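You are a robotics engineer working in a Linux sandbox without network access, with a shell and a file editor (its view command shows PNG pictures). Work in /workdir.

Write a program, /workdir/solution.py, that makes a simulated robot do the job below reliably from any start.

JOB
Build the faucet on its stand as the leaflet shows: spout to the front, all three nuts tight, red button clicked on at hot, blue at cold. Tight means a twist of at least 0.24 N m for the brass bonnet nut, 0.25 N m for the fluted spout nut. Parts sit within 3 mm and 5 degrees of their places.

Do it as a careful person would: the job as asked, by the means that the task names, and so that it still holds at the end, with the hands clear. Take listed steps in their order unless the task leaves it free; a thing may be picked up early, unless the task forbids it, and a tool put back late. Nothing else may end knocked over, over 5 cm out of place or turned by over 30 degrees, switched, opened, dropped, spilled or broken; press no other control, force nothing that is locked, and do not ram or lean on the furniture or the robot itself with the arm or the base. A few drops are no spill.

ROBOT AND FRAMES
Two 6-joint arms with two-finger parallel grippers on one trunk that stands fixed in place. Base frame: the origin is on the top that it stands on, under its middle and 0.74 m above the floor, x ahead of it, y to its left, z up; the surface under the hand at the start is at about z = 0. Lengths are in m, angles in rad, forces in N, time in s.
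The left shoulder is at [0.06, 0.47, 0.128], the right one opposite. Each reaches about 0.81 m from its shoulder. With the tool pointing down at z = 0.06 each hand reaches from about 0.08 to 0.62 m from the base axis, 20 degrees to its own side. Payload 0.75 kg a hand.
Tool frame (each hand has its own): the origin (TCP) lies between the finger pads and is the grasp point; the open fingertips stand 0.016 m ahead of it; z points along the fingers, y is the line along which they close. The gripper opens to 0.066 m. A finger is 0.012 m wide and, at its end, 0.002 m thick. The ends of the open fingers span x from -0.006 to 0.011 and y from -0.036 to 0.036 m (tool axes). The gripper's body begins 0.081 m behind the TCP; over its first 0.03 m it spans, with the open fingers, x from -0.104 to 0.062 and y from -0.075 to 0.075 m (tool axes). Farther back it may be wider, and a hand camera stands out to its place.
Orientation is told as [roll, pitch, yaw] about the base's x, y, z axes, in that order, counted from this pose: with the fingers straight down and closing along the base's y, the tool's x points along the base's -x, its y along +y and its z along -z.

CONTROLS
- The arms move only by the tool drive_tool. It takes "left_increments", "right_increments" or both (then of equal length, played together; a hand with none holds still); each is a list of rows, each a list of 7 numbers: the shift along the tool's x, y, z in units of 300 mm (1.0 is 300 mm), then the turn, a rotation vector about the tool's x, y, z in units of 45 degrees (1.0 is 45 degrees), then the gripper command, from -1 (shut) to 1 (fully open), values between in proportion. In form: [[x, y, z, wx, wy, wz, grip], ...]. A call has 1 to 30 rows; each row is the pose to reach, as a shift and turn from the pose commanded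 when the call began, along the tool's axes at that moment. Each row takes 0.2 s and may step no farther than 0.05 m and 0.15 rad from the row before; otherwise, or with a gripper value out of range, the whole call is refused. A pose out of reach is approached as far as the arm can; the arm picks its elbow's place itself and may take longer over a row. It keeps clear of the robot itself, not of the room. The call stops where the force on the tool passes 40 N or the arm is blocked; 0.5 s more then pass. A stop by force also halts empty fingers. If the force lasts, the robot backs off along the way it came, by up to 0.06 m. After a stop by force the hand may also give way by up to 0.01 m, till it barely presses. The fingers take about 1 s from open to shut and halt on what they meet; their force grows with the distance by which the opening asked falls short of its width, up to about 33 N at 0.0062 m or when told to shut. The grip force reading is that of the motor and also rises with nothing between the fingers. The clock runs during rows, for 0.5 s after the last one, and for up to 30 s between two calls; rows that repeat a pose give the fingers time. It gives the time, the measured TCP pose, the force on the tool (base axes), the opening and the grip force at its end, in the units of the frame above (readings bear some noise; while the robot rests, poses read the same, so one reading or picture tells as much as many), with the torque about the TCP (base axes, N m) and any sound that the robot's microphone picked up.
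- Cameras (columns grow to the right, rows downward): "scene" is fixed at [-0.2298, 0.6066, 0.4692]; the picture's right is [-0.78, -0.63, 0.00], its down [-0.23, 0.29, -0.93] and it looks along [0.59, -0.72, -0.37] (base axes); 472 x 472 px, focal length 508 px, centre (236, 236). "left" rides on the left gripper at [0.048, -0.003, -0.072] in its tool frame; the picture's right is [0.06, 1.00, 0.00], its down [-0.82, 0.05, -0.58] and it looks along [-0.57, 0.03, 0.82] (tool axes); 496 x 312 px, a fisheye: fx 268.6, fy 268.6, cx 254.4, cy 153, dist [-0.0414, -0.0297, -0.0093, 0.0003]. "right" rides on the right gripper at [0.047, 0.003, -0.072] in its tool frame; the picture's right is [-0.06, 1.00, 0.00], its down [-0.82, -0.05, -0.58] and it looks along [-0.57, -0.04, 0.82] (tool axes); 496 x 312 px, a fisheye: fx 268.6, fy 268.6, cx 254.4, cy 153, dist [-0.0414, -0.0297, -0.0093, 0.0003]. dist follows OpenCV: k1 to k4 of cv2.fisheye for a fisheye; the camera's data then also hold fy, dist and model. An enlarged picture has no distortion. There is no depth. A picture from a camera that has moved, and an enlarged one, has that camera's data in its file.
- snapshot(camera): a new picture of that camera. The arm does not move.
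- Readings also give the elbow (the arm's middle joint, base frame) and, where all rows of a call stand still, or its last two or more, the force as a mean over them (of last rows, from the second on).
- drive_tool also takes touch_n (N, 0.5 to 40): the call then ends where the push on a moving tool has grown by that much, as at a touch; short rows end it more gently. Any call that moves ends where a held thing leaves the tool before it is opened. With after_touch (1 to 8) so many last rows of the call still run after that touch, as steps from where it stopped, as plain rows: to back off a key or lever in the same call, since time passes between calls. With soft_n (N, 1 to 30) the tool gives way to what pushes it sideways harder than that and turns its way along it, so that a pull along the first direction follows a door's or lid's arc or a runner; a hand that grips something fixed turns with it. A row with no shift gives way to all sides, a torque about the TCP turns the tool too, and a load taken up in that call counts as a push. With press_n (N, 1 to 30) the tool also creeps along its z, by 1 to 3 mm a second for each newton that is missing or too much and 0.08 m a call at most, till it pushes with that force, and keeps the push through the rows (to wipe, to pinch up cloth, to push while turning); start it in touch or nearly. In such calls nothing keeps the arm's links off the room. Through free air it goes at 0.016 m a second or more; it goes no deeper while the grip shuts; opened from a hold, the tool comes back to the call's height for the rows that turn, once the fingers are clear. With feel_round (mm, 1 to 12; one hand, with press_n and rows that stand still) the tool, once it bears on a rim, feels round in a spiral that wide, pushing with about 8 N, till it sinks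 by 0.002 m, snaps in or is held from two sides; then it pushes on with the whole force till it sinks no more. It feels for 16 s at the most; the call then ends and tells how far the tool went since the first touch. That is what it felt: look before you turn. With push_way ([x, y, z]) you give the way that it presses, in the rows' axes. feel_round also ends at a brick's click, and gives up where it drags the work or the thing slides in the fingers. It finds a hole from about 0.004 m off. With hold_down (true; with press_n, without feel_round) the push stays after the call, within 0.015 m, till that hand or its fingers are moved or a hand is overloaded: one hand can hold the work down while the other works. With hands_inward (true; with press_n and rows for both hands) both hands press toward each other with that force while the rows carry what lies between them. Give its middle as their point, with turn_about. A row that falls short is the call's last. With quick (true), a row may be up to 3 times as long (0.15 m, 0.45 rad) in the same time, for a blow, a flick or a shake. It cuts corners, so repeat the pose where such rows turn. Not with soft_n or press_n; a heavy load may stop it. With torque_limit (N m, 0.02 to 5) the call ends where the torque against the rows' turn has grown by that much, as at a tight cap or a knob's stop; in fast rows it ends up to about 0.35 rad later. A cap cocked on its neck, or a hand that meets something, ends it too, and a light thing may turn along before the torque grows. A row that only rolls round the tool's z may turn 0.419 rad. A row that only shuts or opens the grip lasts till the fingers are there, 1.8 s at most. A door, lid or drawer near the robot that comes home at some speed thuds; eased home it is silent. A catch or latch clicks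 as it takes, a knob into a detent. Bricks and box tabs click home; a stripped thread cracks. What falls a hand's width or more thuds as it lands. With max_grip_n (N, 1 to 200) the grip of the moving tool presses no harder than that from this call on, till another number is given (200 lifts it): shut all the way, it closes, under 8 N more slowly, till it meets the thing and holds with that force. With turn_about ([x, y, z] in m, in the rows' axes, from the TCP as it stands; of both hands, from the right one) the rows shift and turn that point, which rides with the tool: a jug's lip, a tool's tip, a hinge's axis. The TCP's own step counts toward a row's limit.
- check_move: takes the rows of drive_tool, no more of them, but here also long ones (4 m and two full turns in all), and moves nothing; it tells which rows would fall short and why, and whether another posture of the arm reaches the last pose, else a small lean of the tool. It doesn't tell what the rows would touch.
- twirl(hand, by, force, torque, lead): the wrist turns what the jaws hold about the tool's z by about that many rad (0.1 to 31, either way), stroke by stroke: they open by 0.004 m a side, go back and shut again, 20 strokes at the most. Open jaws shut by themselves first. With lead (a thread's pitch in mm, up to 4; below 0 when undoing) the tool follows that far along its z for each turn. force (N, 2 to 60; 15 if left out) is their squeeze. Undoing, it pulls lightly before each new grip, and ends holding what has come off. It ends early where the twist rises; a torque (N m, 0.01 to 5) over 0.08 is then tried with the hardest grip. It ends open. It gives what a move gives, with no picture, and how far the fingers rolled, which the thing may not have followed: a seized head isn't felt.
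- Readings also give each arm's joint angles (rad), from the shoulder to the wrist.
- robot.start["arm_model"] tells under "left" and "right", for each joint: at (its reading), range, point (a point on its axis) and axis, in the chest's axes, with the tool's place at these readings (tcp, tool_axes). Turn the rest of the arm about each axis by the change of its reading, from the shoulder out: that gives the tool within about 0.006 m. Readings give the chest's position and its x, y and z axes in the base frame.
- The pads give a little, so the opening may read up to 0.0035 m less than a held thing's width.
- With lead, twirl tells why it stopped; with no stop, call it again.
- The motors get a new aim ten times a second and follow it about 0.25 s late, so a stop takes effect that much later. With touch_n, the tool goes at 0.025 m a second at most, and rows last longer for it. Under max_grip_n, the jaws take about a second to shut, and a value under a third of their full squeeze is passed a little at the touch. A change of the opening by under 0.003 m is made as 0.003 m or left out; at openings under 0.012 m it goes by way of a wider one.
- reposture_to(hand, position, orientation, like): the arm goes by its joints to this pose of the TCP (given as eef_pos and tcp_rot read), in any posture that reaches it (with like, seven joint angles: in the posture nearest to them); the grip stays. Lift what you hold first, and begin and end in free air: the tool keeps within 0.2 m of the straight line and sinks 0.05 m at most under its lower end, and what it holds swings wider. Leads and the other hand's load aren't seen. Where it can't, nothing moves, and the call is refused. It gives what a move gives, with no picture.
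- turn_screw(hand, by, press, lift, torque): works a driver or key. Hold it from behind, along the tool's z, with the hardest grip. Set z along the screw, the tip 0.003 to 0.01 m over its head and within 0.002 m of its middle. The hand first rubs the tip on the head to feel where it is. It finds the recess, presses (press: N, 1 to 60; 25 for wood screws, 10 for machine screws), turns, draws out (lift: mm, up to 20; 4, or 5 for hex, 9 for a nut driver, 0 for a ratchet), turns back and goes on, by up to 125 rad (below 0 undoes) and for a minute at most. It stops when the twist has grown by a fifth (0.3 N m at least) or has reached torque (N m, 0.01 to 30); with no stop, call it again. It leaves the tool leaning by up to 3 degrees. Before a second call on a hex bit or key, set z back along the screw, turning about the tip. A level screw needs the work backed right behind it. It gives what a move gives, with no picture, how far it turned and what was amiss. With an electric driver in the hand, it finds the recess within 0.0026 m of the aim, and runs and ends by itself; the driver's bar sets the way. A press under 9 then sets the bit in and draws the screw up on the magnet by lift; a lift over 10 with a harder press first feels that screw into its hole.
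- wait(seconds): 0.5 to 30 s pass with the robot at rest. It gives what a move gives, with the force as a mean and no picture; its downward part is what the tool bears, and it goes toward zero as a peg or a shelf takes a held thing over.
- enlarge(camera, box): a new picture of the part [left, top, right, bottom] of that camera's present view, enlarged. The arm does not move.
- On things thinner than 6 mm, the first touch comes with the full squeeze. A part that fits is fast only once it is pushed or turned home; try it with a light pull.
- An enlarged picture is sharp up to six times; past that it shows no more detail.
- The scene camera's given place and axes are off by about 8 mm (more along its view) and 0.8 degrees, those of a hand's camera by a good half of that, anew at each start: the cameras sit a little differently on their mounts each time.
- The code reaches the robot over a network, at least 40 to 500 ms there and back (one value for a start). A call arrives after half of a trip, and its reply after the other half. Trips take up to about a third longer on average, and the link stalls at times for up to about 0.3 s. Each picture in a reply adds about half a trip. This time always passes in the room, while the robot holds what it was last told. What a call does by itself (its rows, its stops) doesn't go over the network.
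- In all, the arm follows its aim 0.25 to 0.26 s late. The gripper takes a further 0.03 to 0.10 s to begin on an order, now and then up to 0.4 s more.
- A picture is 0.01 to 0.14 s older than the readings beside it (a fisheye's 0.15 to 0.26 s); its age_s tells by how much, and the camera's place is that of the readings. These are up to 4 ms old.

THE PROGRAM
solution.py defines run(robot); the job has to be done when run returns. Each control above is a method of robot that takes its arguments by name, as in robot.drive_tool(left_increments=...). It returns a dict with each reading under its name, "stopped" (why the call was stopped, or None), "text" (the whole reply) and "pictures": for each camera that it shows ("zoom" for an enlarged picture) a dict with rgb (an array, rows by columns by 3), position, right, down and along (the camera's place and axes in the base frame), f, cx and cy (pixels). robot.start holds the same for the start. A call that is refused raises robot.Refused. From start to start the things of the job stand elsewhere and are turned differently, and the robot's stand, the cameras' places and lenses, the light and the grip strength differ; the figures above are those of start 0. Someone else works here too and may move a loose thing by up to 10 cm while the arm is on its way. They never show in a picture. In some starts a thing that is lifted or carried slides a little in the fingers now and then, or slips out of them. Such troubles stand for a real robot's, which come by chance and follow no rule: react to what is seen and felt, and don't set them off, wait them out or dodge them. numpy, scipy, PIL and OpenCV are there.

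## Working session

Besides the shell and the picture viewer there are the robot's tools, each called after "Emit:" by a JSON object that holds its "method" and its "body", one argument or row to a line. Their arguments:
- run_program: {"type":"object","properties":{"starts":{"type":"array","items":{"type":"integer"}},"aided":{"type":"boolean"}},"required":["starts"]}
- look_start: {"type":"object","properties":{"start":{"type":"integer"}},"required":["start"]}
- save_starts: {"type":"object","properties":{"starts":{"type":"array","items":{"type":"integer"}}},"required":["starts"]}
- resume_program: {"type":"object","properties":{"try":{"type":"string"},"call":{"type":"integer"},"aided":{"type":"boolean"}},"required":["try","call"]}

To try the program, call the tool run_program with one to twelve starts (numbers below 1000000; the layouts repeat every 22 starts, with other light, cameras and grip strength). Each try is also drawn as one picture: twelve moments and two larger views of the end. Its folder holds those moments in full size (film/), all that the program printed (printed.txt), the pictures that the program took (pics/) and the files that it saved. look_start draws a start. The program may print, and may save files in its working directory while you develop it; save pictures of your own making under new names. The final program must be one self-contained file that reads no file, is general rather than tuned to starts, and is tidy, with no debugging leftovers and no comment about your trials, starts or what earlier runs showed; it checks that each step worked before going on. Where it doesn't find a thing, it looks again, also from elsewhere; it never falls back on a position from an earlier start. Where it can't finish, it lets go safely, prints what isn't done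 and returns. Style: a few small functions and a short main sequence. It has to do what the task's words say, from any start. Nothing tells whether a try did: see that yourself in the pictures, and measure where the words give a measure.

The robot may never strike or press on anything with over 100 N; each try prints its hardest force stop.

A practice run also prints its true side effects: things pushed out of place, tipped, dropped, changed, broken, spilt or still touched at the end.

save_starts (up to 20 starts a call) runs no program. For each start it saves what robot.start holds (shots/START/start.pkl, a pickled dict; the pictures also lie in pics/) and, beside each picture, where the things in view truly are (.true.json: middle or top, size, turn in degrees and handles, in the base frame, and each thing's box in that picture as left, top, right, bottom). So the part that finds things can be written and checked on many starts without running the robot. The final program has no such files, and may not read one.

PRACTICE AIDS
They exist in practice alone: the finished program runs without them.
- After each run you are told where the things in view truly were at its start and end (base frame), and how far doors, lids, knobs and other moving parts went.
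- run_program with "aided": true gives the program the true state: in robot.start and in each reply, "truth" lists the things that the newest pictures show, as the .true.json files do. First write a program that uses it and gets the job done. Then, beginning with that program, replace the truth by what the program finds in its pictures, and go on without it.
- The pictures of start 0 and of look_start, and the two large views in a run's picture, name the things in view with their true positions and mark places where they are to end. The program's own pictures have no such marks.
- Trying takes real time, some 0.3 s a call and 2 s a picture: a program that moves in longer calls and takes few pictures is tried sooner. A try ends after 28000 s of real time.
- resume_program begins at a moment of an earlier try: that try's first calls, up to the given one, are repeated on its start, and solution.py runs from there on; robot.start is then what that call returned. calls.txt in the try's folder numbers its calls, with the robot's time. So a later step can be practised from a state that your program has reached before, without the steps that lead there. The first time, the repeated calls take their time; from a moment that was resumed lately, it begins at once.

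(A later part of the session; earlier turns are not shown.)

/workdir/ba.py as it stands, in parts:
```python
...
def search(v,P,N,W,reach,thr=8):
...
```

```bash
cd /workdir; ./tr 062_start66 174 186; ./tr 062_start58 158 169; ./mo 4 400 062_start66:023r,024r,025r 062_start59:023r,024r,025r 062_start58:023r,024r
```

```text
#174 r rows 8 (6.4 -2.0 124.9 h3 l27) F [2 2 5] w 51.8/52.0 lag [-0 -7 1 2 -1 -2] bias [0 -0 -2 4 1 -1] dq [0 20 50 10 -63 -37]
#175 r rows 3 (6.5 -3.9 125.6 h3 l27) F [8 10 -1] w 51.8/52.0 lag [-3 -38 -3 4 5 -1] bias [1 -1 -2 2 2 0] dq [0 -6 4 -8 1 7]
#176 r rows 3 (7.3 -3.7 124.9 h3 l27) F [-7 -8 -1] w 51.8/52.0 lag [-1 -5 -13 7 -0 -1] bias [-0 1 -2 4 2 -2] dq [-3 4 -3 4 2 -8]
#177 r rows 3 (6.1 -3.4 125.5 h3 l27) F [4 2 -4] w 51.8/52.0 lag [3 -39 -2 3 -3 3] bias [1 0 -2 4 1 -0] dq [2 -3 2 1 -1 4]
#178 r rows 1 (6.1 -3.6 125.5 h3 l27) F [8 8 -1] w 38.5/37.4 lag [3 -39 -1 6 -3 2] bias [1 1 -2 3 0 -1] dq [1 -0 -0 -3 0 1]
#179 r rows 2 (6.1 -3.6 125.5 h3 l27) F [7 8 -1] w 38.5/37.4 lag [3 -38 -3 4 -1 3] bias [1 1 -2 3 0 -1] dq [-1 -1 2 2 -2 -1]
#180 r rows 2 (7.0 -3.2 129.5 h3 l27) F [1 2 -4] w 38.5/37.4 lag [-3 -41 -9 3 0 1] bias [1 1 -2 3 0 -1] dq [-1 -0 -14 -2 13 3]
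#181 r rows 2 (7.2 -3.8 132.0 h3 l27) F [-0 1 -6] w 38.5/37.4 lag [-3 -41 -14 3 7 6] bias [-1 0 -1 3 1 -2] dq [-1 -4 -2 -0 4 -1]
#183 r rows 9 (12.1 -6.8 141.6 h3 l27) F [3 5 2] w 36.6/37.4 lag [-2 -41 -18 -1 8 7] bias [-1 -0 -0 3 1 -2] dq [-13 -4 -25 -0 32 -1]
#184 r rows 3 (12.5 -6.8 143.8 h4 l27) F [-1 -2 -7] w 36.6/37.4 lag [-1 -23 1 4 -7 -3] bias [-1 -0 -0 3 1 -2] dq [-1 -0 -7 -1 8 1]
#185 r rows 1 (12.7 -6.7 144.2 h4 l27) F [0 1 -5] w 50.3/50.0 lag [-0 -22 1 3 -6 -3] bias [-1 -0 -0 3 1 -2] dq [-0 -1 0 1 -1 -1]
#186 r rows 2 (12.7 -6.5 144.7 h4 l27) F [0 1 -4] w 50.3/50.0 lag [-1 -22 4 3 -8 -3] bias [-1 -0 -0 3 1 -2] dq [0 1 -3 -0 2 0]
#158 r rows 5 (-4.2 -4.4 148.6 h66 l28) F [0 0 3] w 51.7/52.0 lag [-4 -6 -0 8 -6 -12] bias [-2 -1 -0 5 -1 -7] dq [-4 9 16 2 -22 -23]
#159 r rows 8 (-4.3 -4.1 127.1 h66 l29) F [3 2 5] w 51.7/52.0 lag [2 -3 -3 2 -0 -0] bias [-2 -1 -0 5 -2 -7] dq [-0 19 48 -4 -73 2]
#160 r rows 3 (-4.8 -4.8 126.2 h66 l28) F [-6 -9 -1] w 51.7/52.0 lag [3 -4 -18 1 2 2] bias [-2 -0 -2 6 0 -6] dq [-0 1 -1 1 6 -1]
#161 r rows 3 (-4.3 -3.4 127.4 h66 l28) F [-6 -10 -1] w 51.7/52.0 lag [2 -6 -13 0 -7 2] bias [-1 -0 -2 5 -1 -5] dq [1 2 -6 -0 1 2]
#162 r rows 1 (-4.4 -3.1 127.5 h66 l28) F [-6 -8 2] w 38.4/37.4 lag [2 -6 -11 -0 -8 2] bias [-1 -0 -1 4 -3 -4] dq [0 1 -2 1 1 0]
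#163 r rows 2 (-4.4 -3.1 127.5 h66 l28) F [-6 -8 1] w 38.4/37.4 lag [1 -7 -11 1 -9 -2] bias [-1 -0 -1 4 -3 -4] dq [0 0 -0 -2 1 3]
#164 r rows 2 (-5.6 -4.4 134.0 h66 l29) F [1 -1 -6] w 38.4/37.4 lag [-2 -40 -10 8 -5 -8] bias [-1 -0 -1 4 -3 -4] dq [1 -14 -1 -1 12 2]
#166 r rows 9 (-8.4 -5.6 143.8 h66 l29) F [-0 1 1] w 36.4/37.4 lag [2 -50 1 -0 15 -4] bias [-1 -1 -1 4 -3 -3] dq [1 -24 3 7 9 -3]
#167 r rows 4 (-8.3 -4.0 163.0 h66 l31) F [1 1 -5] w 36.4/37.4 lag [-2 -25 -2 1 -5 -3] bias [-1 -1 -1 4 -3 -3] dq [0 -25 -22 7 21 -6]
#168 r rows 4 (-9.4 -3.9 212.1 h67 l32) F [-1 -1 -6] w 36.4/37.4 lag [-2 -22 -9 3 2 -0] bias [-1 -1 -1 4 -3 -3] dq [1 -47 -92 10 110 -16]
```

View /workdir/v/a.png

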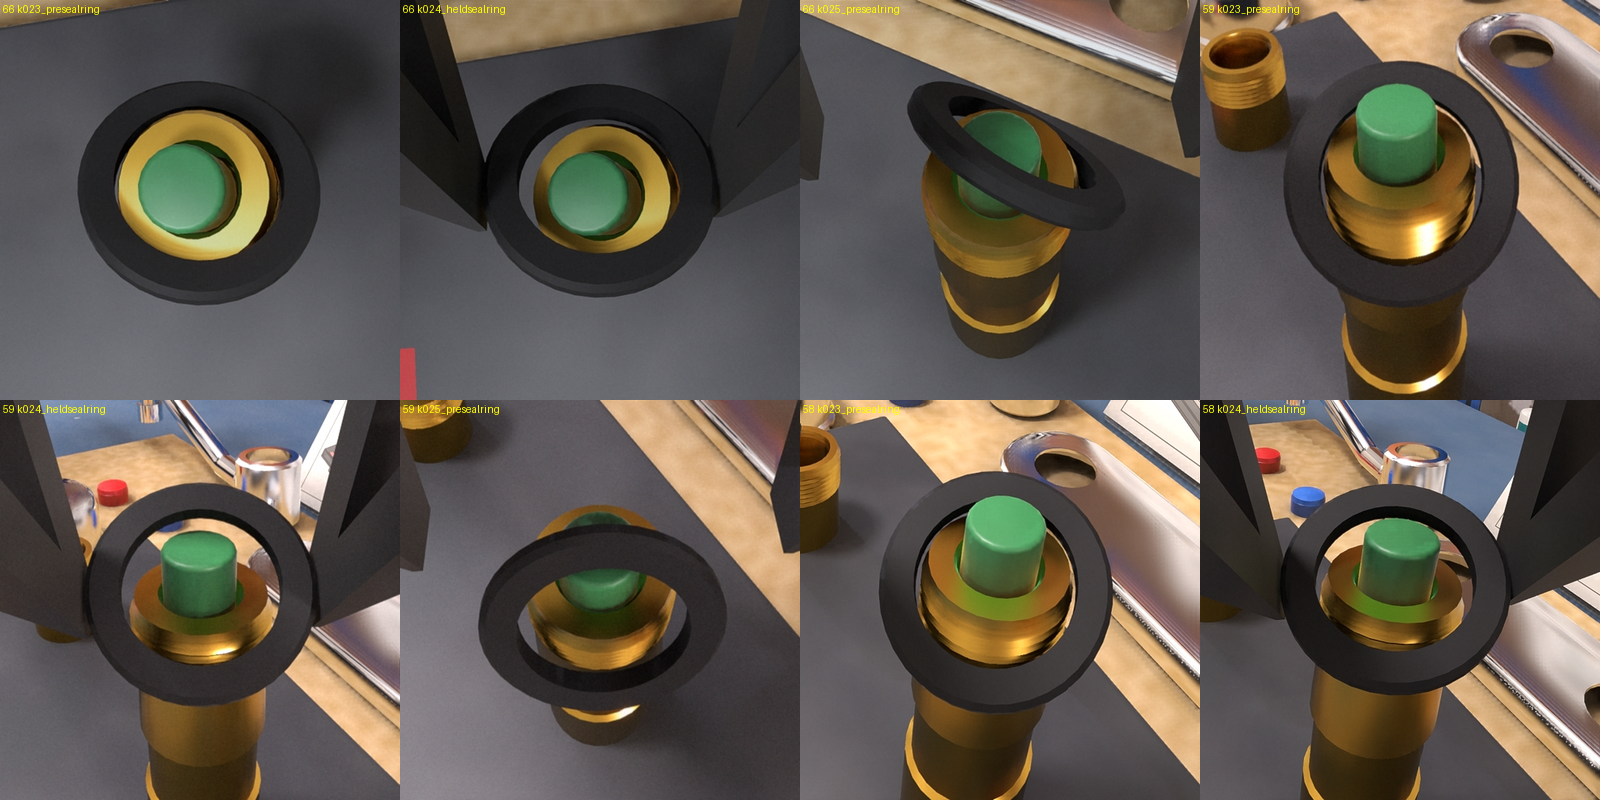

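```bash
cd /workdir; ./lg 062_start62 190 | grep -v "settle\|reach\|found" | sed -n '/STEP 8/,$p' | cut -c1-175 | awk 'NR>14' | head -60; ./mo 1 10 062_start62:017r
```

```text
 pre seal ring k024 (0.2 0.8 114.5 y-3 t32.0) moved [0.3 -0.6 0.5 -0. ] c 0.50 TRUE d[0.4 0.2 -0.2] z103 y66 t32 slide [0.1 0.9]
 shut [-0.2 0.3 0.9] w 38.5 f 4.7
 up 24 7.1/-6~1.3 [0.7 1.1]
 held seal ring k025 (1.6 4.2 124.9 y-3 t31.0) moved [0.1 -0. -0. 0. ] c 0.58 TRUE d[0.1 -0.2 0.4] z114 y66 t31 slide [0.1 0.9]
 #174 drive_tool: stopped in row 4 (right hand): the held thing left the tool; the commanded pose is now the measured one
 TROUBLE the right hand was stopped: stopped in row 4 (right hand): the held thing left the tool; the commanded pose is now the measured one
 restate [0.1 0.1 -0.5 0.1 -0.1 -0. ] [6.5 11.9 5.1] True
 pre seal ring k026 (0.2 0.6 109.8 y-1 t13.3) moved [0.2 0.6 -4.7 0.2] c 0.02 TRUE d[3. 5.8 7.3] z100 y70 t54 slide [0.1 1. ]
 sink 4 83.3/5 80.2/5 .. 49.0/4 47.1/7 46.9/13 46.8/18 [0.1 0.5]
 proud 46.8
 pre seal ring k027 (0.4 0.5 109.9 y-1 t12.5) moved [0.4 0.5 -4.6 0. ] c 0.11 TRUE d[-13.2 6.8 -6.9] z81 y149 t89 slide [0.2 1.1]
 sink 4 80.9/5 78.2/5 .. 6.6/4 3.2/4 0.2/4 -3.3/4 [-0.5 0.3]
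 proud -3.3
 plan seal ring right 6.4 (152.9 -315.5 33.5 h30 l4) -> (0.5 0.9 131.0 h60 l4)
 pre seal ring k042 (151.5 -315.0 20.5 y-0 t0.9) moved [-0.5 1. 0.5 -0. ] c 0.59 TRUE d[-0.5 -0. -0.5] z20 y0 t0 slide [0.3 0.3]
 shut [1.3 0.6 0.6] w 39.0 f 0.2
 up 24 -1.9/-7~0.5 0.3/-7~0.3 2.3/-7~0.2 [0.2 -0.1]
 held seal ring k043 (151.9 -315.2 26.9 y-0 t0.8) moved [0.1 -0.1 0. 0. ] c 0.49 TRUE d[0.1 0.2 0.1] z27 y0 t0 slide [0.3 0.3]
 held seal ring k044 (153.1 -315.2 63.7 y-0 t0.1) moved [0.1 0.1 -0.2 0. ] c 0.59 TRUE d[-0.2 0.2 -0.7] z63 y0 t0 slide [0.3 0.3]
== put 2 [-2.2 -1.3]
 held seal ring k045 (1.1 -0.3 136.0 y30 t0.3) moved [-0. -0. 0.1 -0. ] c 0.55 TRUE d[-0.1 0.3 -1. ] z135 y30 t0 slide [0.2 0.7]
 sink 4 13.9/4~0.5 10.9/5~0.0 7.3/5~1.0 3.5/6~0.1 -0.3/5~0.9 -3.3/4~0.6 [0.1 -0.6]
 pre seal ring k046 (0.9 -3.3 118.6 y7 t48.3) moved [0.9 -3.3 4.1 2.6] c 0.60 TRUE d[0.7 -0.3 -1. ] z102 y26 t48 slide [0.1 0.8]
 sink 4 82.2/4 79.6/4 78.1/7 77.8/12 [0.2 0.8]
 proud 77.8
 pre seal ring k047 (0.8 -2.0 114.9 y7 t49.4) moved [0.8 -2. 0.4 0.1] c 0.01 TRUE d[0.6 -1.6 2.8] z102 y26 t48 slide [0.1 0.7]
 sink 4 82.7/5 80.0/2 .. 64.7/4 63.9/11 61.0/9 60.5/15 [-2.7 0.3]
 proud 60.5
 pre seal ring k048 (-2.1 -2.0 117.3 y-3 t45.2) moved [-2.1 -2. 2.8 5. ] c 0.61 TRUE d[0.3 -0.3 0.3] z98 y3 t45 slide [0.1 0.2]
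 sink 4 82.8/2 80.4/5 .. 67.5/5 65.8/4 64.7/5 64.1/11 [-0.6 0.8]
 proud 64.1
 pre seal ring k049 (-3.0 -0.5 117.7 y0 t43.6) moved [-3. -0.5 3.2 -3. ] c 0.63 TRUE d[0.4 0.2 -0.1] z103 y-17 t43 slide [0.2 0.7]
 sink 4 81.4/3 79.0/5 .. 5.3/5 2.6/5 2.1/14 2.1/16 [-0.4 -0.5]
 proud 2.1
 TROUBLE the seal ring does not go home
 pre seal ring k050 (6.6 -0.4 102.8 y0 t12.8) moved [6.6 -0.4 -11.7 -0.2] c 0.07 TRUE d[-6.1 -25.7 23.3] z100 y85 t85 slide [0.1 0.1]
 sink 4 81.2/4 78.6/5 .. 49.1/5 47.6/8 47.3/12 47.1/18 [0.9 1.1]
 proud 47.1
 pre seal ring k051 (0.2 -0.2 110.2 y-0 t11.2) moved [0.2 -0.2 -4.3 0. ] c 0.09 TRUE d[8.1 -11.7 -7.2] z78 y122 t90 slide [0.1 0.1]
 sink 4 82.1/4 77.4/1 .. 6.0/4 3.0/5 0.6/4 -2.3/5 [0.9 0.6]
 proud -2.3
 plan seal ring right 2.2 (-37.0 19.6 59.8 h60 l0) -> (0.9 1.6 134.8 h60 l0)
 #547 drive_tool: stopped in row 24 (right hand): the force on the tool passed its limit at 62 N (the readings are from after the stop); the commanded pose is now the measured
 TROUBLE the right hand was stopped: stopped in row 24 (right hand): the force on the tool passed its limit at 62 N (the readings are from after the stop); the commanded pose 
 restate [-0.1 -0.1 0.8 0.1 -0.1 -0. ] [-2.9 -6.8 -2.8] True
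 pre seal ring k066 (-0.3 -0.2 116.4 y-14 t50.4) moved [-0.3 -0.2 1.9 -2.8] c 0.05 TRUE d[8.2 -11.6 -12.7] z78 y122 t90 slide [0.1 0.7]
 sink 4 81.5/4 78.3/9 78.3/16 78.4/19 [-0.2 0.5]
 proud 78.4
 pre seal ring k067 (0.4 -0.3 110.0 y-2 t13.0) moved [0.4 -0.3 -4.5 -1.3] c 0.08 TRUE d[8. -11.6 -6.9] z78 y123 t90 slide [0.1 0.3]
 sink 4 81.5/4 78.0/4 .. 7.1/6 3.8/4 0.0/4 -4.2/5 [0.6 0.4]
 proud -4.2
 plan seal ring right 2.2 (-37.0 19.6 59.8 h60 l0) -> (0.9 1.6 134.8 h60 l0)
 #643 drive_tool: stopped in row 24 (right hand): the force on the tool passed its limit at 74 N (the readings are from after the stop); the commanded pose is now the measured
 TROUBLE the right hand was stopped: stopped in row 24 (right hand): the force on the tool passed its limit at 74 N (the readings are from after the stop); the commanded pose 
 restate [-0.1 0.3 0.9 0. -0.1 0. ] [-4.3 -10.7 -5.8] True
 pre seal ring k082 (-0.2 1.0 111.1 y2 t25.5) moved [-0.2 1. -3.4 1.9] c 0.05 TRUE d[8.2 -12.2 -7.9] z78 y122 t90 slide [-0. 0.7]
 sink 4 80.8/5 78.0/12 78.0/14 78.1/21 [-0.7 1.6]
 proud 78.1
 pre seal ring k083 (0.7 0.1 109.7 y-2 t14.7) moved [0.7 0.1 -4.8 -1.1] c 0.08 TRUE d[7.8 -11.9 -6.7] z78 y122 t90 slide [0. 0.3]
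 sink 4 80.2/-0 77.0/5 .. 5.9/4 2.6/5 -0.7/4 -4.3/4 [-0.3 -0.1]
```

```bash
cd /workdir; cat > t31.py <<'EOF'
import glob,re,numpy as np
rows=[]
for d in sorted(glob.glob('runs/06[012]_start*')+glob.glob('runs/05[6-9]_start*')):
    L=open(d+'/dev.log').read().split('\n'); pre=None
    for i,l in enumerate(L):
        m=re.search(r'pre (seal ring)? ?\S.*?k\d+ \((\S+) (\S+) (\S+) y\S+ t(\S+)\)',l)
        if ' pre ' in l: pre=m if m and m[1] else None
        m=re.search(r'shut \[(.*)\] w (\S+) f (\S+)',l)
        if m and pre and float(m[2])>30:
            z=float(pre[4]); out='?'; z0=z
            for l2 in L[i+1:i+12]:
                h=re.search(r'held seal ring k\d+ \(\S+ \S+ (\S+) .* c (\S+) TRUE d\[.*\] z(\S+)',l2)
                if 'left the tool' in l2: out='left'; break
                if 'not in the fingers' in l2: out='gone'; break
                if ' plan ' in l2 or ' pre ' in l2: out='early'; break
                if h and float(h[3])>z+25: out='ok'; break
            rows.append(('post' if z>100 else 'holder' if 17<z<27 else 'flat',float(m[2]),float(m[3]),out,d[5:8],float(pre[5])))
import collections
for where in ('holder','flat','post'):
    for lo,hi in ((-9,0.25),(0.25,0.6),(0.6,1.0),(1.0,1.5),(1.5,2.5),(2.5,4.5),(4.5,20)):
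        c=collections.Counter(r[3] for r in rows if r[0]==where and lo<r[2]<=hi)
        if c: print(where,lo,hi,dict(c),'w',np.round(np.mean([r[1] for r in rows if r[0]==where and lo<r[2]<=hi]),1))
print(collections.Counter((r[4],r[3]) for r in rows if r[0]=='holder'))
EOF
python3 t31.py
```

```text
Counter()
```

```bash
cd /workdir; sed -i "s/m=re.search(r'pre (seal ring)? ?.*/m=re.search(r'pre (seal ring) k\\\\d+ \\\\((\\\\S+) (\\\\S+) (\\\\S+) y\\\\S+ t(\\\\S+)\\\\)',l)/" t31.py; grep -n "pre (" t31.py; python3 t31.py
```

```text
6:        m=re.search(r'pre (seal ring) k\d+ \((\S+) (\S+) (\S+) y\S+ t(\S+)\)',l)
holder -9 0.25 {'ok': 45, 'early': 37, '?': 1, 'gone': 1} w 38.9
holder 0.25 0.6 {'ok': 19, 'early': 6} w 38.9
holder 0.6 1.0 {'ok': 17, 'early': 3, 'gone': 3} w 38.9
holder 1.0 1.5 {'ok': 24, 'early': 4, 'gone': 1} w 38.9
holder 1.5 2.5 {'ok': 3, 'early': 1} w 39.0
holder 2.5 4.5 {'early': 1, 'left': 3} w 38.4
holder 4.5 20 {'left': 7} w 38.5
flat -9 0.25 {'ok': 2, 'early': 7, '?': 1} w 38.5
flat 0.25 0.6 {'early': 2, 'ok': 1} w 38.2
flat 0.6 1.0 {'early': 1, 'ok': 2} w 37.3
flat 1.0 1.5 {'early': 1} w 37.2
post 1.0 1.5 {'ok': 1} w 37.8
post 1.5 2.5 {'ok': 2} w 37.7
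post 2.5 4.5 {'left': 8, 'early': 1, 'ok': 1} w 38.2
post 4.5 20 {'early': 3, 'left': 13} w 38.4
Counter({('060', 'ok'): 23, ('058', 'ok'): 22, ('061', 'ok'): 21, ('061', 'early'): 21, ('062', 'ok'): 21, ('058', 'early'): 15, ('057', 'ok'): 9, ('060', 'early'): 9, ('056', 'ok'): 8, ('061', 'left'): 6, ('057', 'early'): 5, ('059', 'ok'): 4, ('062', 'early'): 4, ('060', 'left'): 3, ('060', 'gone'): 2, ('058', '?'): 1, ('059', 'gone'): 1, ('061', 'gone'): 1, ('062', 'gone'): 1, ('062', 'left'): 1})
```

```bash
cd /workdir; cat >> t31.py <<'EOF'
EOF
sed -i "s/d\[5:8\],float(pre\[5\])))/d[5:8],float(pre[5]),d[5:]))/" t31.py; cat >> t31.py <<'EOF'
by=collections.defaultdict(list)
for r in rows:
    if r[0]!='post': by[r[6]].append('%s%.1f/%.1f%s'%('F' if r[0]=='flat' else '',r[1],r[2],{'ok':'+','early':'-','gone':'G','left':'L','?':'?'}[r[3]]))
for k,v in by.items():
    if any(x[-1]!='+' for x in v): print(k,*v)
EOF
python3 t31.py | tail -n +17
```

```text
057_start38 38.8/1.1- 38.5/0.1- 38.8/0.9- 37.8/30.9- 37.8/31.1- 38.1/0.6+
058_start44 39.1/0.1+ 38.4/0.0-
058_start49 38.9/0.2+ 39.4/2.2-
058_start50 38.5/0.1- 38.9/1.4+ 38.9/0.1+
058_start55 39.0/1.1+ 39.1/0.8- 39.3/0.8- 39.1/0.2- 38.0/0.0- 38.2/0.6- 38.0/0.1? 39.1/0.3- 39.1/0.4- 39.1/0.1- 38.4/0.5- 38.6/2.6- 39.1/0.4- 39.0/0.0- 39.1/0.2+
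059_start56 39.0/0.0+ F37.2/0.7- F37.2/0.7+ F37.6/0.0+ 38.8/1.1+
059_start57 38.9/0.1+ 38.9/1.5G 38.9/1.4+
060_start60 38.9/0.1- 38.9/0.0- 38.9/0.0- 38.6/5.3L 38.8/1.3+ 38.9/0.7G 38.9/1.0+
060_start64 39.0/0.1G 39.0/0.0- 39.0/0.0- 39.0/0.1- 38.5/4.4L 39.0/0.6+ 39.0/1.3+
060_start67 38.9/0.0+ 38.9/1.2- 38.9/0.0- 38.9/0.1- 38.5/6.6L 38.9/0.0+
061_start72 38.9/0.1+ 38.9/1.3- 38.7/0.1- 38.7/0.1- 38.5/6.9L 38.7/0.6- 38.9/1.0G 38.7/0.1- 38.9/0.3+
061_start73 38.9/0.0- 38.9/0.1- 38.9/0.0- 38.5/5.3L 38.1/3.7L 38.9/0.0- 38.9/0.0- 38.9/0.8+ 38.9/1.4- 38.5/0.0- 38.5/0.2- 38.5/7.0L 38.5/0.0- 38.9/0.7+
061_start81 38.9/0.1- 38.9/0.1- 38.9/0.1- 38.5/5.3L 38.9/0.1- 38.9/0.1- 39.2/0.1- 38.5/4.3L 38.9/0.1- 38.9/0.0+ 38.9/1.4+
062_start59 39.0/0.3+ F39.0/0.1- F39.0/0.0- F39.0/0.0+ 39.0/0.4+
062_start63 38.9/0.3+ 38.9/0.1+ F38.7/0.0- F38.7/0.1- F38.9/0.0- F37.8/0.1- F38.5/0.6- F37.2/0.4- F37.2/1.1- F37.2/0.2?
062_start67 38.9/0.7+ F38.9/0.2- F38.9/0.5+ 38.9/0.1+
062_start68 39.0/1.4+ 39.0/1.0G 39.0/0.0- 39.0/0.0- 39.0/0.1- 38.2/9.4L 38.7/0.0- 39.0/0.6+
```

```bash
cd /workdir; ./lg 062_start63 190 | grep -v "settle\|found" | sed -n '/STEP 10/,$p' | cut -c1-175 | tail -42 | head -36; ./lg 062_start61 190 | grep -v "settle\|reach" | grep -v "found [^s]\|found spout" | sed -n '/STEP 8/,$p' | cut -c1-175 | tail -14 | head -8
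```

```text
 proud -2.2
 found seal ring 0.63 (152.0 -316.0 20.0 y0 t0.0) 
 found seal ring 0.38 (26.0 34.0 42.5 y0 t0.0) 
 plan seal ring right 2.2 (27.0 35.6 59.8 h60 l0) -> (0.9 1.6 134.8 h60 l0)
 pre seal ring k123 (25.4 32.4 43.1 y-0 t4.7) moved [-0.6 -1.6 0.6 0. ] c -0.19 TRUE d[0.4 0.6 -1.1] z42 y47 t180 slide [0.4 0.4]
 TROUBLE the seal ring is not where it was
GAVE UP Traceback (most recent call last):
 File "solution.py", line 1848, in run
```

```bash
cd /workdir; ./lg 062_start63 190 | grep -v "settle\|found" | sed -n '/STEP 8/,$p' | cut -c1-165 | tail -52 | head -40;  ./mo 3 500 062_start61:123+
```

```text
 up 24 -1.2/-6~0.0 1.1/-7~0.1 3.8/-6~0.3 [-0.1 -0.3]
 held seal ring k075 (-29.2 -30.6 50.3 y20 t0.3) moved [-0.1 -0.3 -0.6 0. ] c 0.20 TRUE d[0.2 0.6 -0.3] z50 y106 t180 slide [-0.2 0.5]
 plan seal ring right 2.0 (-28.0 -28.4 59.9 h60 l1) -> (0.9 1.6 134.3 h60 l0)
 pre seal ring k076 (-29.2 -30.2 42.8 y30 t0.9) moved [-0.1 -0.1 -0.3 0.1] c 0.29 TRUE d[0.1 0.2 -0.8] z42 y105 t180 slide [-0.3 0.7]
 sink 4 -0.6/11 -0.6/13 [-0.3 -0.2]
 reach [-0.3 -0.1 -0.7 0. -0.2 -0. ] [-1.1 -0.1 -2.5]
 shut [-0.2 -0. -0.4] w 37.8 f 0.1
 up 24 -1.0/-6~0.3 1.3/-6~0.4 2.8/-7~0.3 [-0. 0.2]
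 held seal ring k077 (-29.3 -30.2 42.9 y30 t0.8) moved [0.1 -0.2 -6.7 -0.1] c 0.29 TRUE d[0.3 0.2 -0.9] z42 y105 t180 slide [-0.3 0.7]
 plan seal ring right 2.6 (-28.4 -28.3 60.0 h70 l1) -> (0.9 1.6 134.8 h60 l0)
 pre seal ring k078 (-29.0 -30.1 42.4 y40 t0.3) moved [0.2 0.1 -0.4 0. ] c 0.36 TRUE d[-0. 0.1 -0.4] z42 y105 t180 slide [-0. 1.]
 sink 4 -1.0/8 -1.0/17 [-0.3 -0.3]
 reach [-0.3 -0.3 -1. 0.2 -0.1 0.3] [-1.2 -1.4 -2.7]
 shut [0.5 -0.7 -0.9] w 38.5 f 0.6
 up 24 -0.7/-6~1.5 1.9/-7~0.6 4.5/-6~0.7 [0.4 -0.5]
 held seal ring k079 (-26.3 -30.9 42.6 y40 t0.4) moved [1.6 -0. -8.3 -0. ] c 0.35 TRUE d[0.3 -0.1 -0.6] z42 y109 t180 slide [-0. 1.]
 plan seal ring right 2.7 (-27.9 -28.6 59.9 h50 l0) -> (1.0 1.6 135.1 h60 l0)
 pre seal ring k080 (-26.3 -30.9 42.8 y50 t0.7) moved [2.7 -0.8 0.4 -0.2] c 0.44 TRUE d[0.3 -0.1 -0.8] z42 y109 t180 slide [-0.2 0.8]
 sink 4 -1.8/11 -1.9/16 -1.9/20 [-0.2 0.2]
 reach [-0.2 0.2 -1.9 0.2 -0.3 0.2] [3. 3.8 2.6]
 shut [-0.5 0.1 -1.9] w 37.2 f 0.4
 up 24 -1.6/-6~0.4 0.2/-5~0.3 1.7/-6~0.3 8.6/-3~0.7 [0.1 0.7]
 held seal ring k081 (-26.2 -29.6 44.2 y50 t0.5) moved [0.3 0.1 -11.2 0. ] c 0.30 TRUE d[0.1 -0.4 -2.2] z42 y95 t180 slide [-0.2 0.8]
 plan seal ring right 2.2 (-25.3 -29.1 60.0 h60 l1) -> (0.9 1.6 134.7 h60 l0)
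 pre seal ring k082 (-26.5 -30.4 42.7 y60 t0.3) moved [-0.2 0.5 -0.1 -0. ] c 0.31 TRUE d[0.5 0.4 -0.7] z42 y95 t180 slide [-0.2 0.8]
 sink 4 -1.1/11 -1.1/18 [-0.2 0.4]
 reach [-0.3 0.5 -1.1 0.3 -0.3 -0.2] [1.2 2.5 -0.7]
 shut [-0.3 0.5 -1. ] w 37.2 f 1.1
 up 24 -0.9/-5~0.2 1.8/-7~0.9 4.2/-6~0.4 [0.4 0.2]
 held seal ring k083 (-27.1 -30.4 43.0 y60 t0.7) moved [-0.6 -0.4 -7.9 0. ] c 0.31 TRUE d[0.1 0.3 -1. ] z42 y96 t180 slide [-0.2 0.8]
 plan seal ring right 2.5 (-25.8 -28.6 59.9 h70 l0) -> (0.9 1.6 134.8 h60 l0)
 pre seal ring k084 (-26.9 -30.3 42.5 y70 t0.2) moved [-0.3 0.2 -0.2 0. ] c 0.43 TRUE d[-0.1 0.2 -0.5] z42 y96 t180 slide [-0.1 1. ]
 sink 4 -1.1/7 -1.1/10 -1.1/16 [-0.6 -0.2]
 reach [-0.6 -0.2 -1.1 0. -0.1 0.4] [-0.6 -1.4 -1.5]
 shut [-0.4 -0. -0.9] w 37.2 f 0.2
 up 24 -1.5/-6~0.2 1.6/-6~0.4 3.9/-8~0.1 [-0.1 -0.1]
 held seal ring k085 (-27.2 -30.4 42.5 y70 t0.3) moved [0.1 -0.1 -7.9 -0. ] c 0.34 TRUE d[0.2 0.3 -0.5] z42 y94 t180 slide [-0.1 1. ]
 TROUBLE the seal ring does not come along
GAVE UP ^^^^^^^^^^^^^^^^^^^^^^^^^^^^
 File "solution.py", line 721, in move
```

View /workdir/v/a.png

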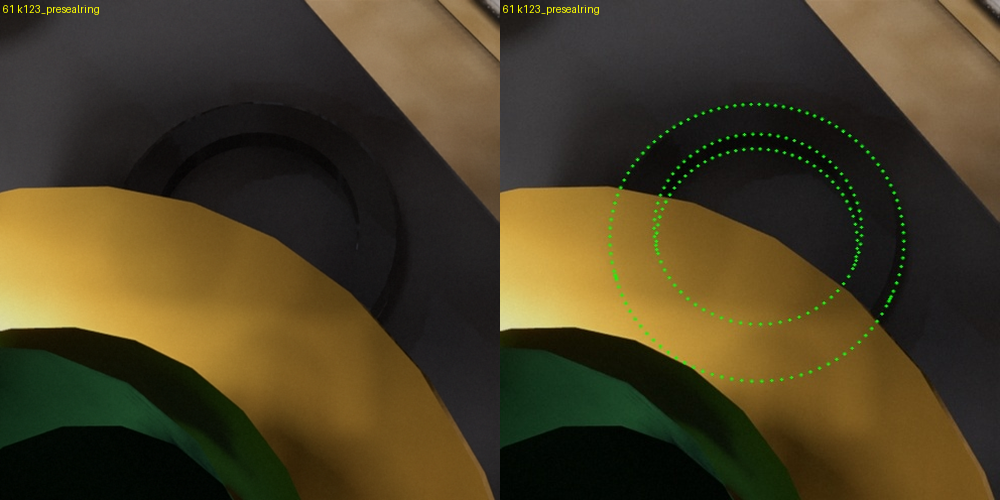

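```bash
cd /workdir; ./mo 4 400 062_start63:075+,077r,079r,081r,083r,085r 059_start56:069r; ./tr 062_start63 690 715
```

```text
#690 r rows 2 (-25.3 -28.4 71.1 h50 l0) F [6 8 -3] w 37.2/37.4 lag [2 -41 -8 1 3 2] bias [2 -4 9 2 -3 2] dq [1 -15 -2 1 3 0]
#692 r rows 3 (-25.4 -28.3 71.3 h50 l0) F [4 6 1] w 37.2/37.4 lag [1 -25 3 2 -2 1] bias [2 -5 11 2 -4 1] dq [0 -1 1 -0 -2 1]
#693 r rows 1 (-25.6 -28.6 70.7 h50 l0) F [4 5 1] w 50.2/50.0 lag [1 -25 1 2 1 0] bias [2 -5 11 2 -4 1] dq [0 -0 3 -0 -2 0]
#694 r rows 2 (-25.7 -28.7 70.7 h50 l0) F [4 6 1] w 50.2/50.0 lag [1 -24 0 2 1 0] bias [2 -5 11 2 -4 1] dq [0 -0 1 -0 -0 0]
#695 r rows 7 (-26.2 -29.4 88.1 h51 l0) F [0 2 -7] w 50.2/50.0 lag [2 -49 -4 1 -1 4] bias [2 -5 11 2 -4 1] dq [-0 -21 -31 0 59 -3]
#696 r rows 11 (-26.0 -30.1 76.3 h60 l1) F [0 1 4] w 66.0/66.0 lag [-0 -3 1 1 3 -1] bias [2 -5 11 2 -4 1] dq [-2 17 16 4 -26 -170]
#699 r rows 1 (-26.6 -31.2 74.8 h60 l1) F [0 0 4] w 51.9/52.0 lag [-0 -7 -0 1 1 -3] bias [2 -3 7 0 1 2] dq [-0 4 1 0 2 3]
#700 r rows 2 (-26.6 -31.3 74.6 h60 l1) F [1 2 4] w 51.9/52.0 lag [-0 -9 2 1 -3 -2] bias [2 -3 7 0 1 2] dq [-0 2 -2 -0 3 -1]
#701 r rows 4 (-27.4 -29.4 68.4 h60 l1) F [0 0 4] w 51.9/52.0 lag [1 -7 5 1 -6 4] bias [2 -3 7 0 1 2] dq [6 7 12 -6 -28 2]
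#702 r rows 3 (-24.6 -27.4 70.2 h60 l0) F [-4 -5 -3] w 51.9/52.0 lag [-3 -25 -1 7 -4 -3] bias [1 -3 7 2 -2 1] dq [-3 0 -7 -0 -4 -0]
#703 r rows 3 (-25.5 -29.9 68.6 h60 l1) F [2 5 0] w 51.9/52.0 lag [1 -24 6 1 -0 4] bias [0 -2 8 3 -1 0] dq [-4 -0 7 7 3 -8]
#704 r rows 5 (-26.5 -28.6 59.6 h60 l0) F [1 1 4] w 51.9/52.0 lag [2 -8 10 -1 -9 1] bias [2 -3 8 1 -2 3] dq [6 15 10 -6 -24 12]
#705 r rows 3 (-25.2 -29.2 58.9 h60 l0) F [5 10 -3] w 51.9/52.0 lag [-2 -43 7 6 -4 -5] bias [1 -4 9 1 -4 2] dq [-3 -1 4 -1 -7 -2]
#706 r rows 3 (-24.9 -28.8 60.1 h60 l0) F [2 5 -4] w 51.9/52.0 lag [1 -45 -2 7 -4 -6] bias [1 -4 8 2 -3 0] dq [-0 1 -6 0 7 -1]
#707 r rows 3 (-24.9 -28.7 58.8 h60 l0) F [5 11 -2] w 51.9/52.0 lag [1 -44 7 7 -1 -2] bias [1 -5 9 3 -5 -1] dq [-0 -1 6 1 -10 -5]
#708 r rows 3 (-27.0 -28.4 59.8 h60 l0) F [0 0 -6] w 51.9/52.0 lag [-1 -43 -8 9 3 0] bias [1 -5 7 4 -1 -0] dq [5 -2 -1 -1 6 5]
#709 r rows 3 (-24.6 -28.0 60.8 h60 l1) F [-6 -10 -0] w 51.9/52.0 lag [1 -12 3 -0 -6 -2] bias [-1 -4 7 5 -1 -2] dq [-9 5 -11 10 9 -6]
#710 r rows 3 (-25.1 -29.5 58.6 h60 l0) F [6 10 -3] w 51.9/52.0 lag [5 -45 8 0 -4 7] bias [1 -5 10 1 -4 1] dq [3 -3 12 -9 -12 -0]
#711 r rows 3 (-26.2 -29.3 59.8 h60 l0) F [2 3 -6] w 51.9/52.0 lag [3 -44 -6 7 -1 -0] bias [1 -6 9 2 -3 1] dq [3 -2 -1 -1 5 8]
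#712 r rows 2 (-26.0 -28.3 58.8 h60 l0) F [1 3 11] w 51.9/52.0 lag [-1 -5 8 4 -6 -4] bias [1 -6 8 3 -3 -0] dq [0 0 3 1 -10 0]
#713 r rows 2 (-25.8 -28.4 58.8 h60 l0) F [0 3 18] w 51.7/52.0 lag [-1 5 13 4 -9 -4] bias [1 -6 8 3 -3 -0] dq [-1 0 -0 -0 -0 -1]
#714 r rows 3 (-25.9 -28.3 58.8 h60 l0) F [1 2 -1] w 51.9/52.0 lag [-0 -27 1 4 -1 -2] bias [1 -6 8 3 -3 -0] dq [1 -1 2 -1 -3 1]
#715 r rows 1 (-25.9 -28.3 58.9 h60 l0) F [0 1 -2] w 37.2/37.4 lag [-0 -26 1 4 -1 -2] bias [1 -6 8 3 -3 -0] dq [0 -0 -0 0 0 -0]
```

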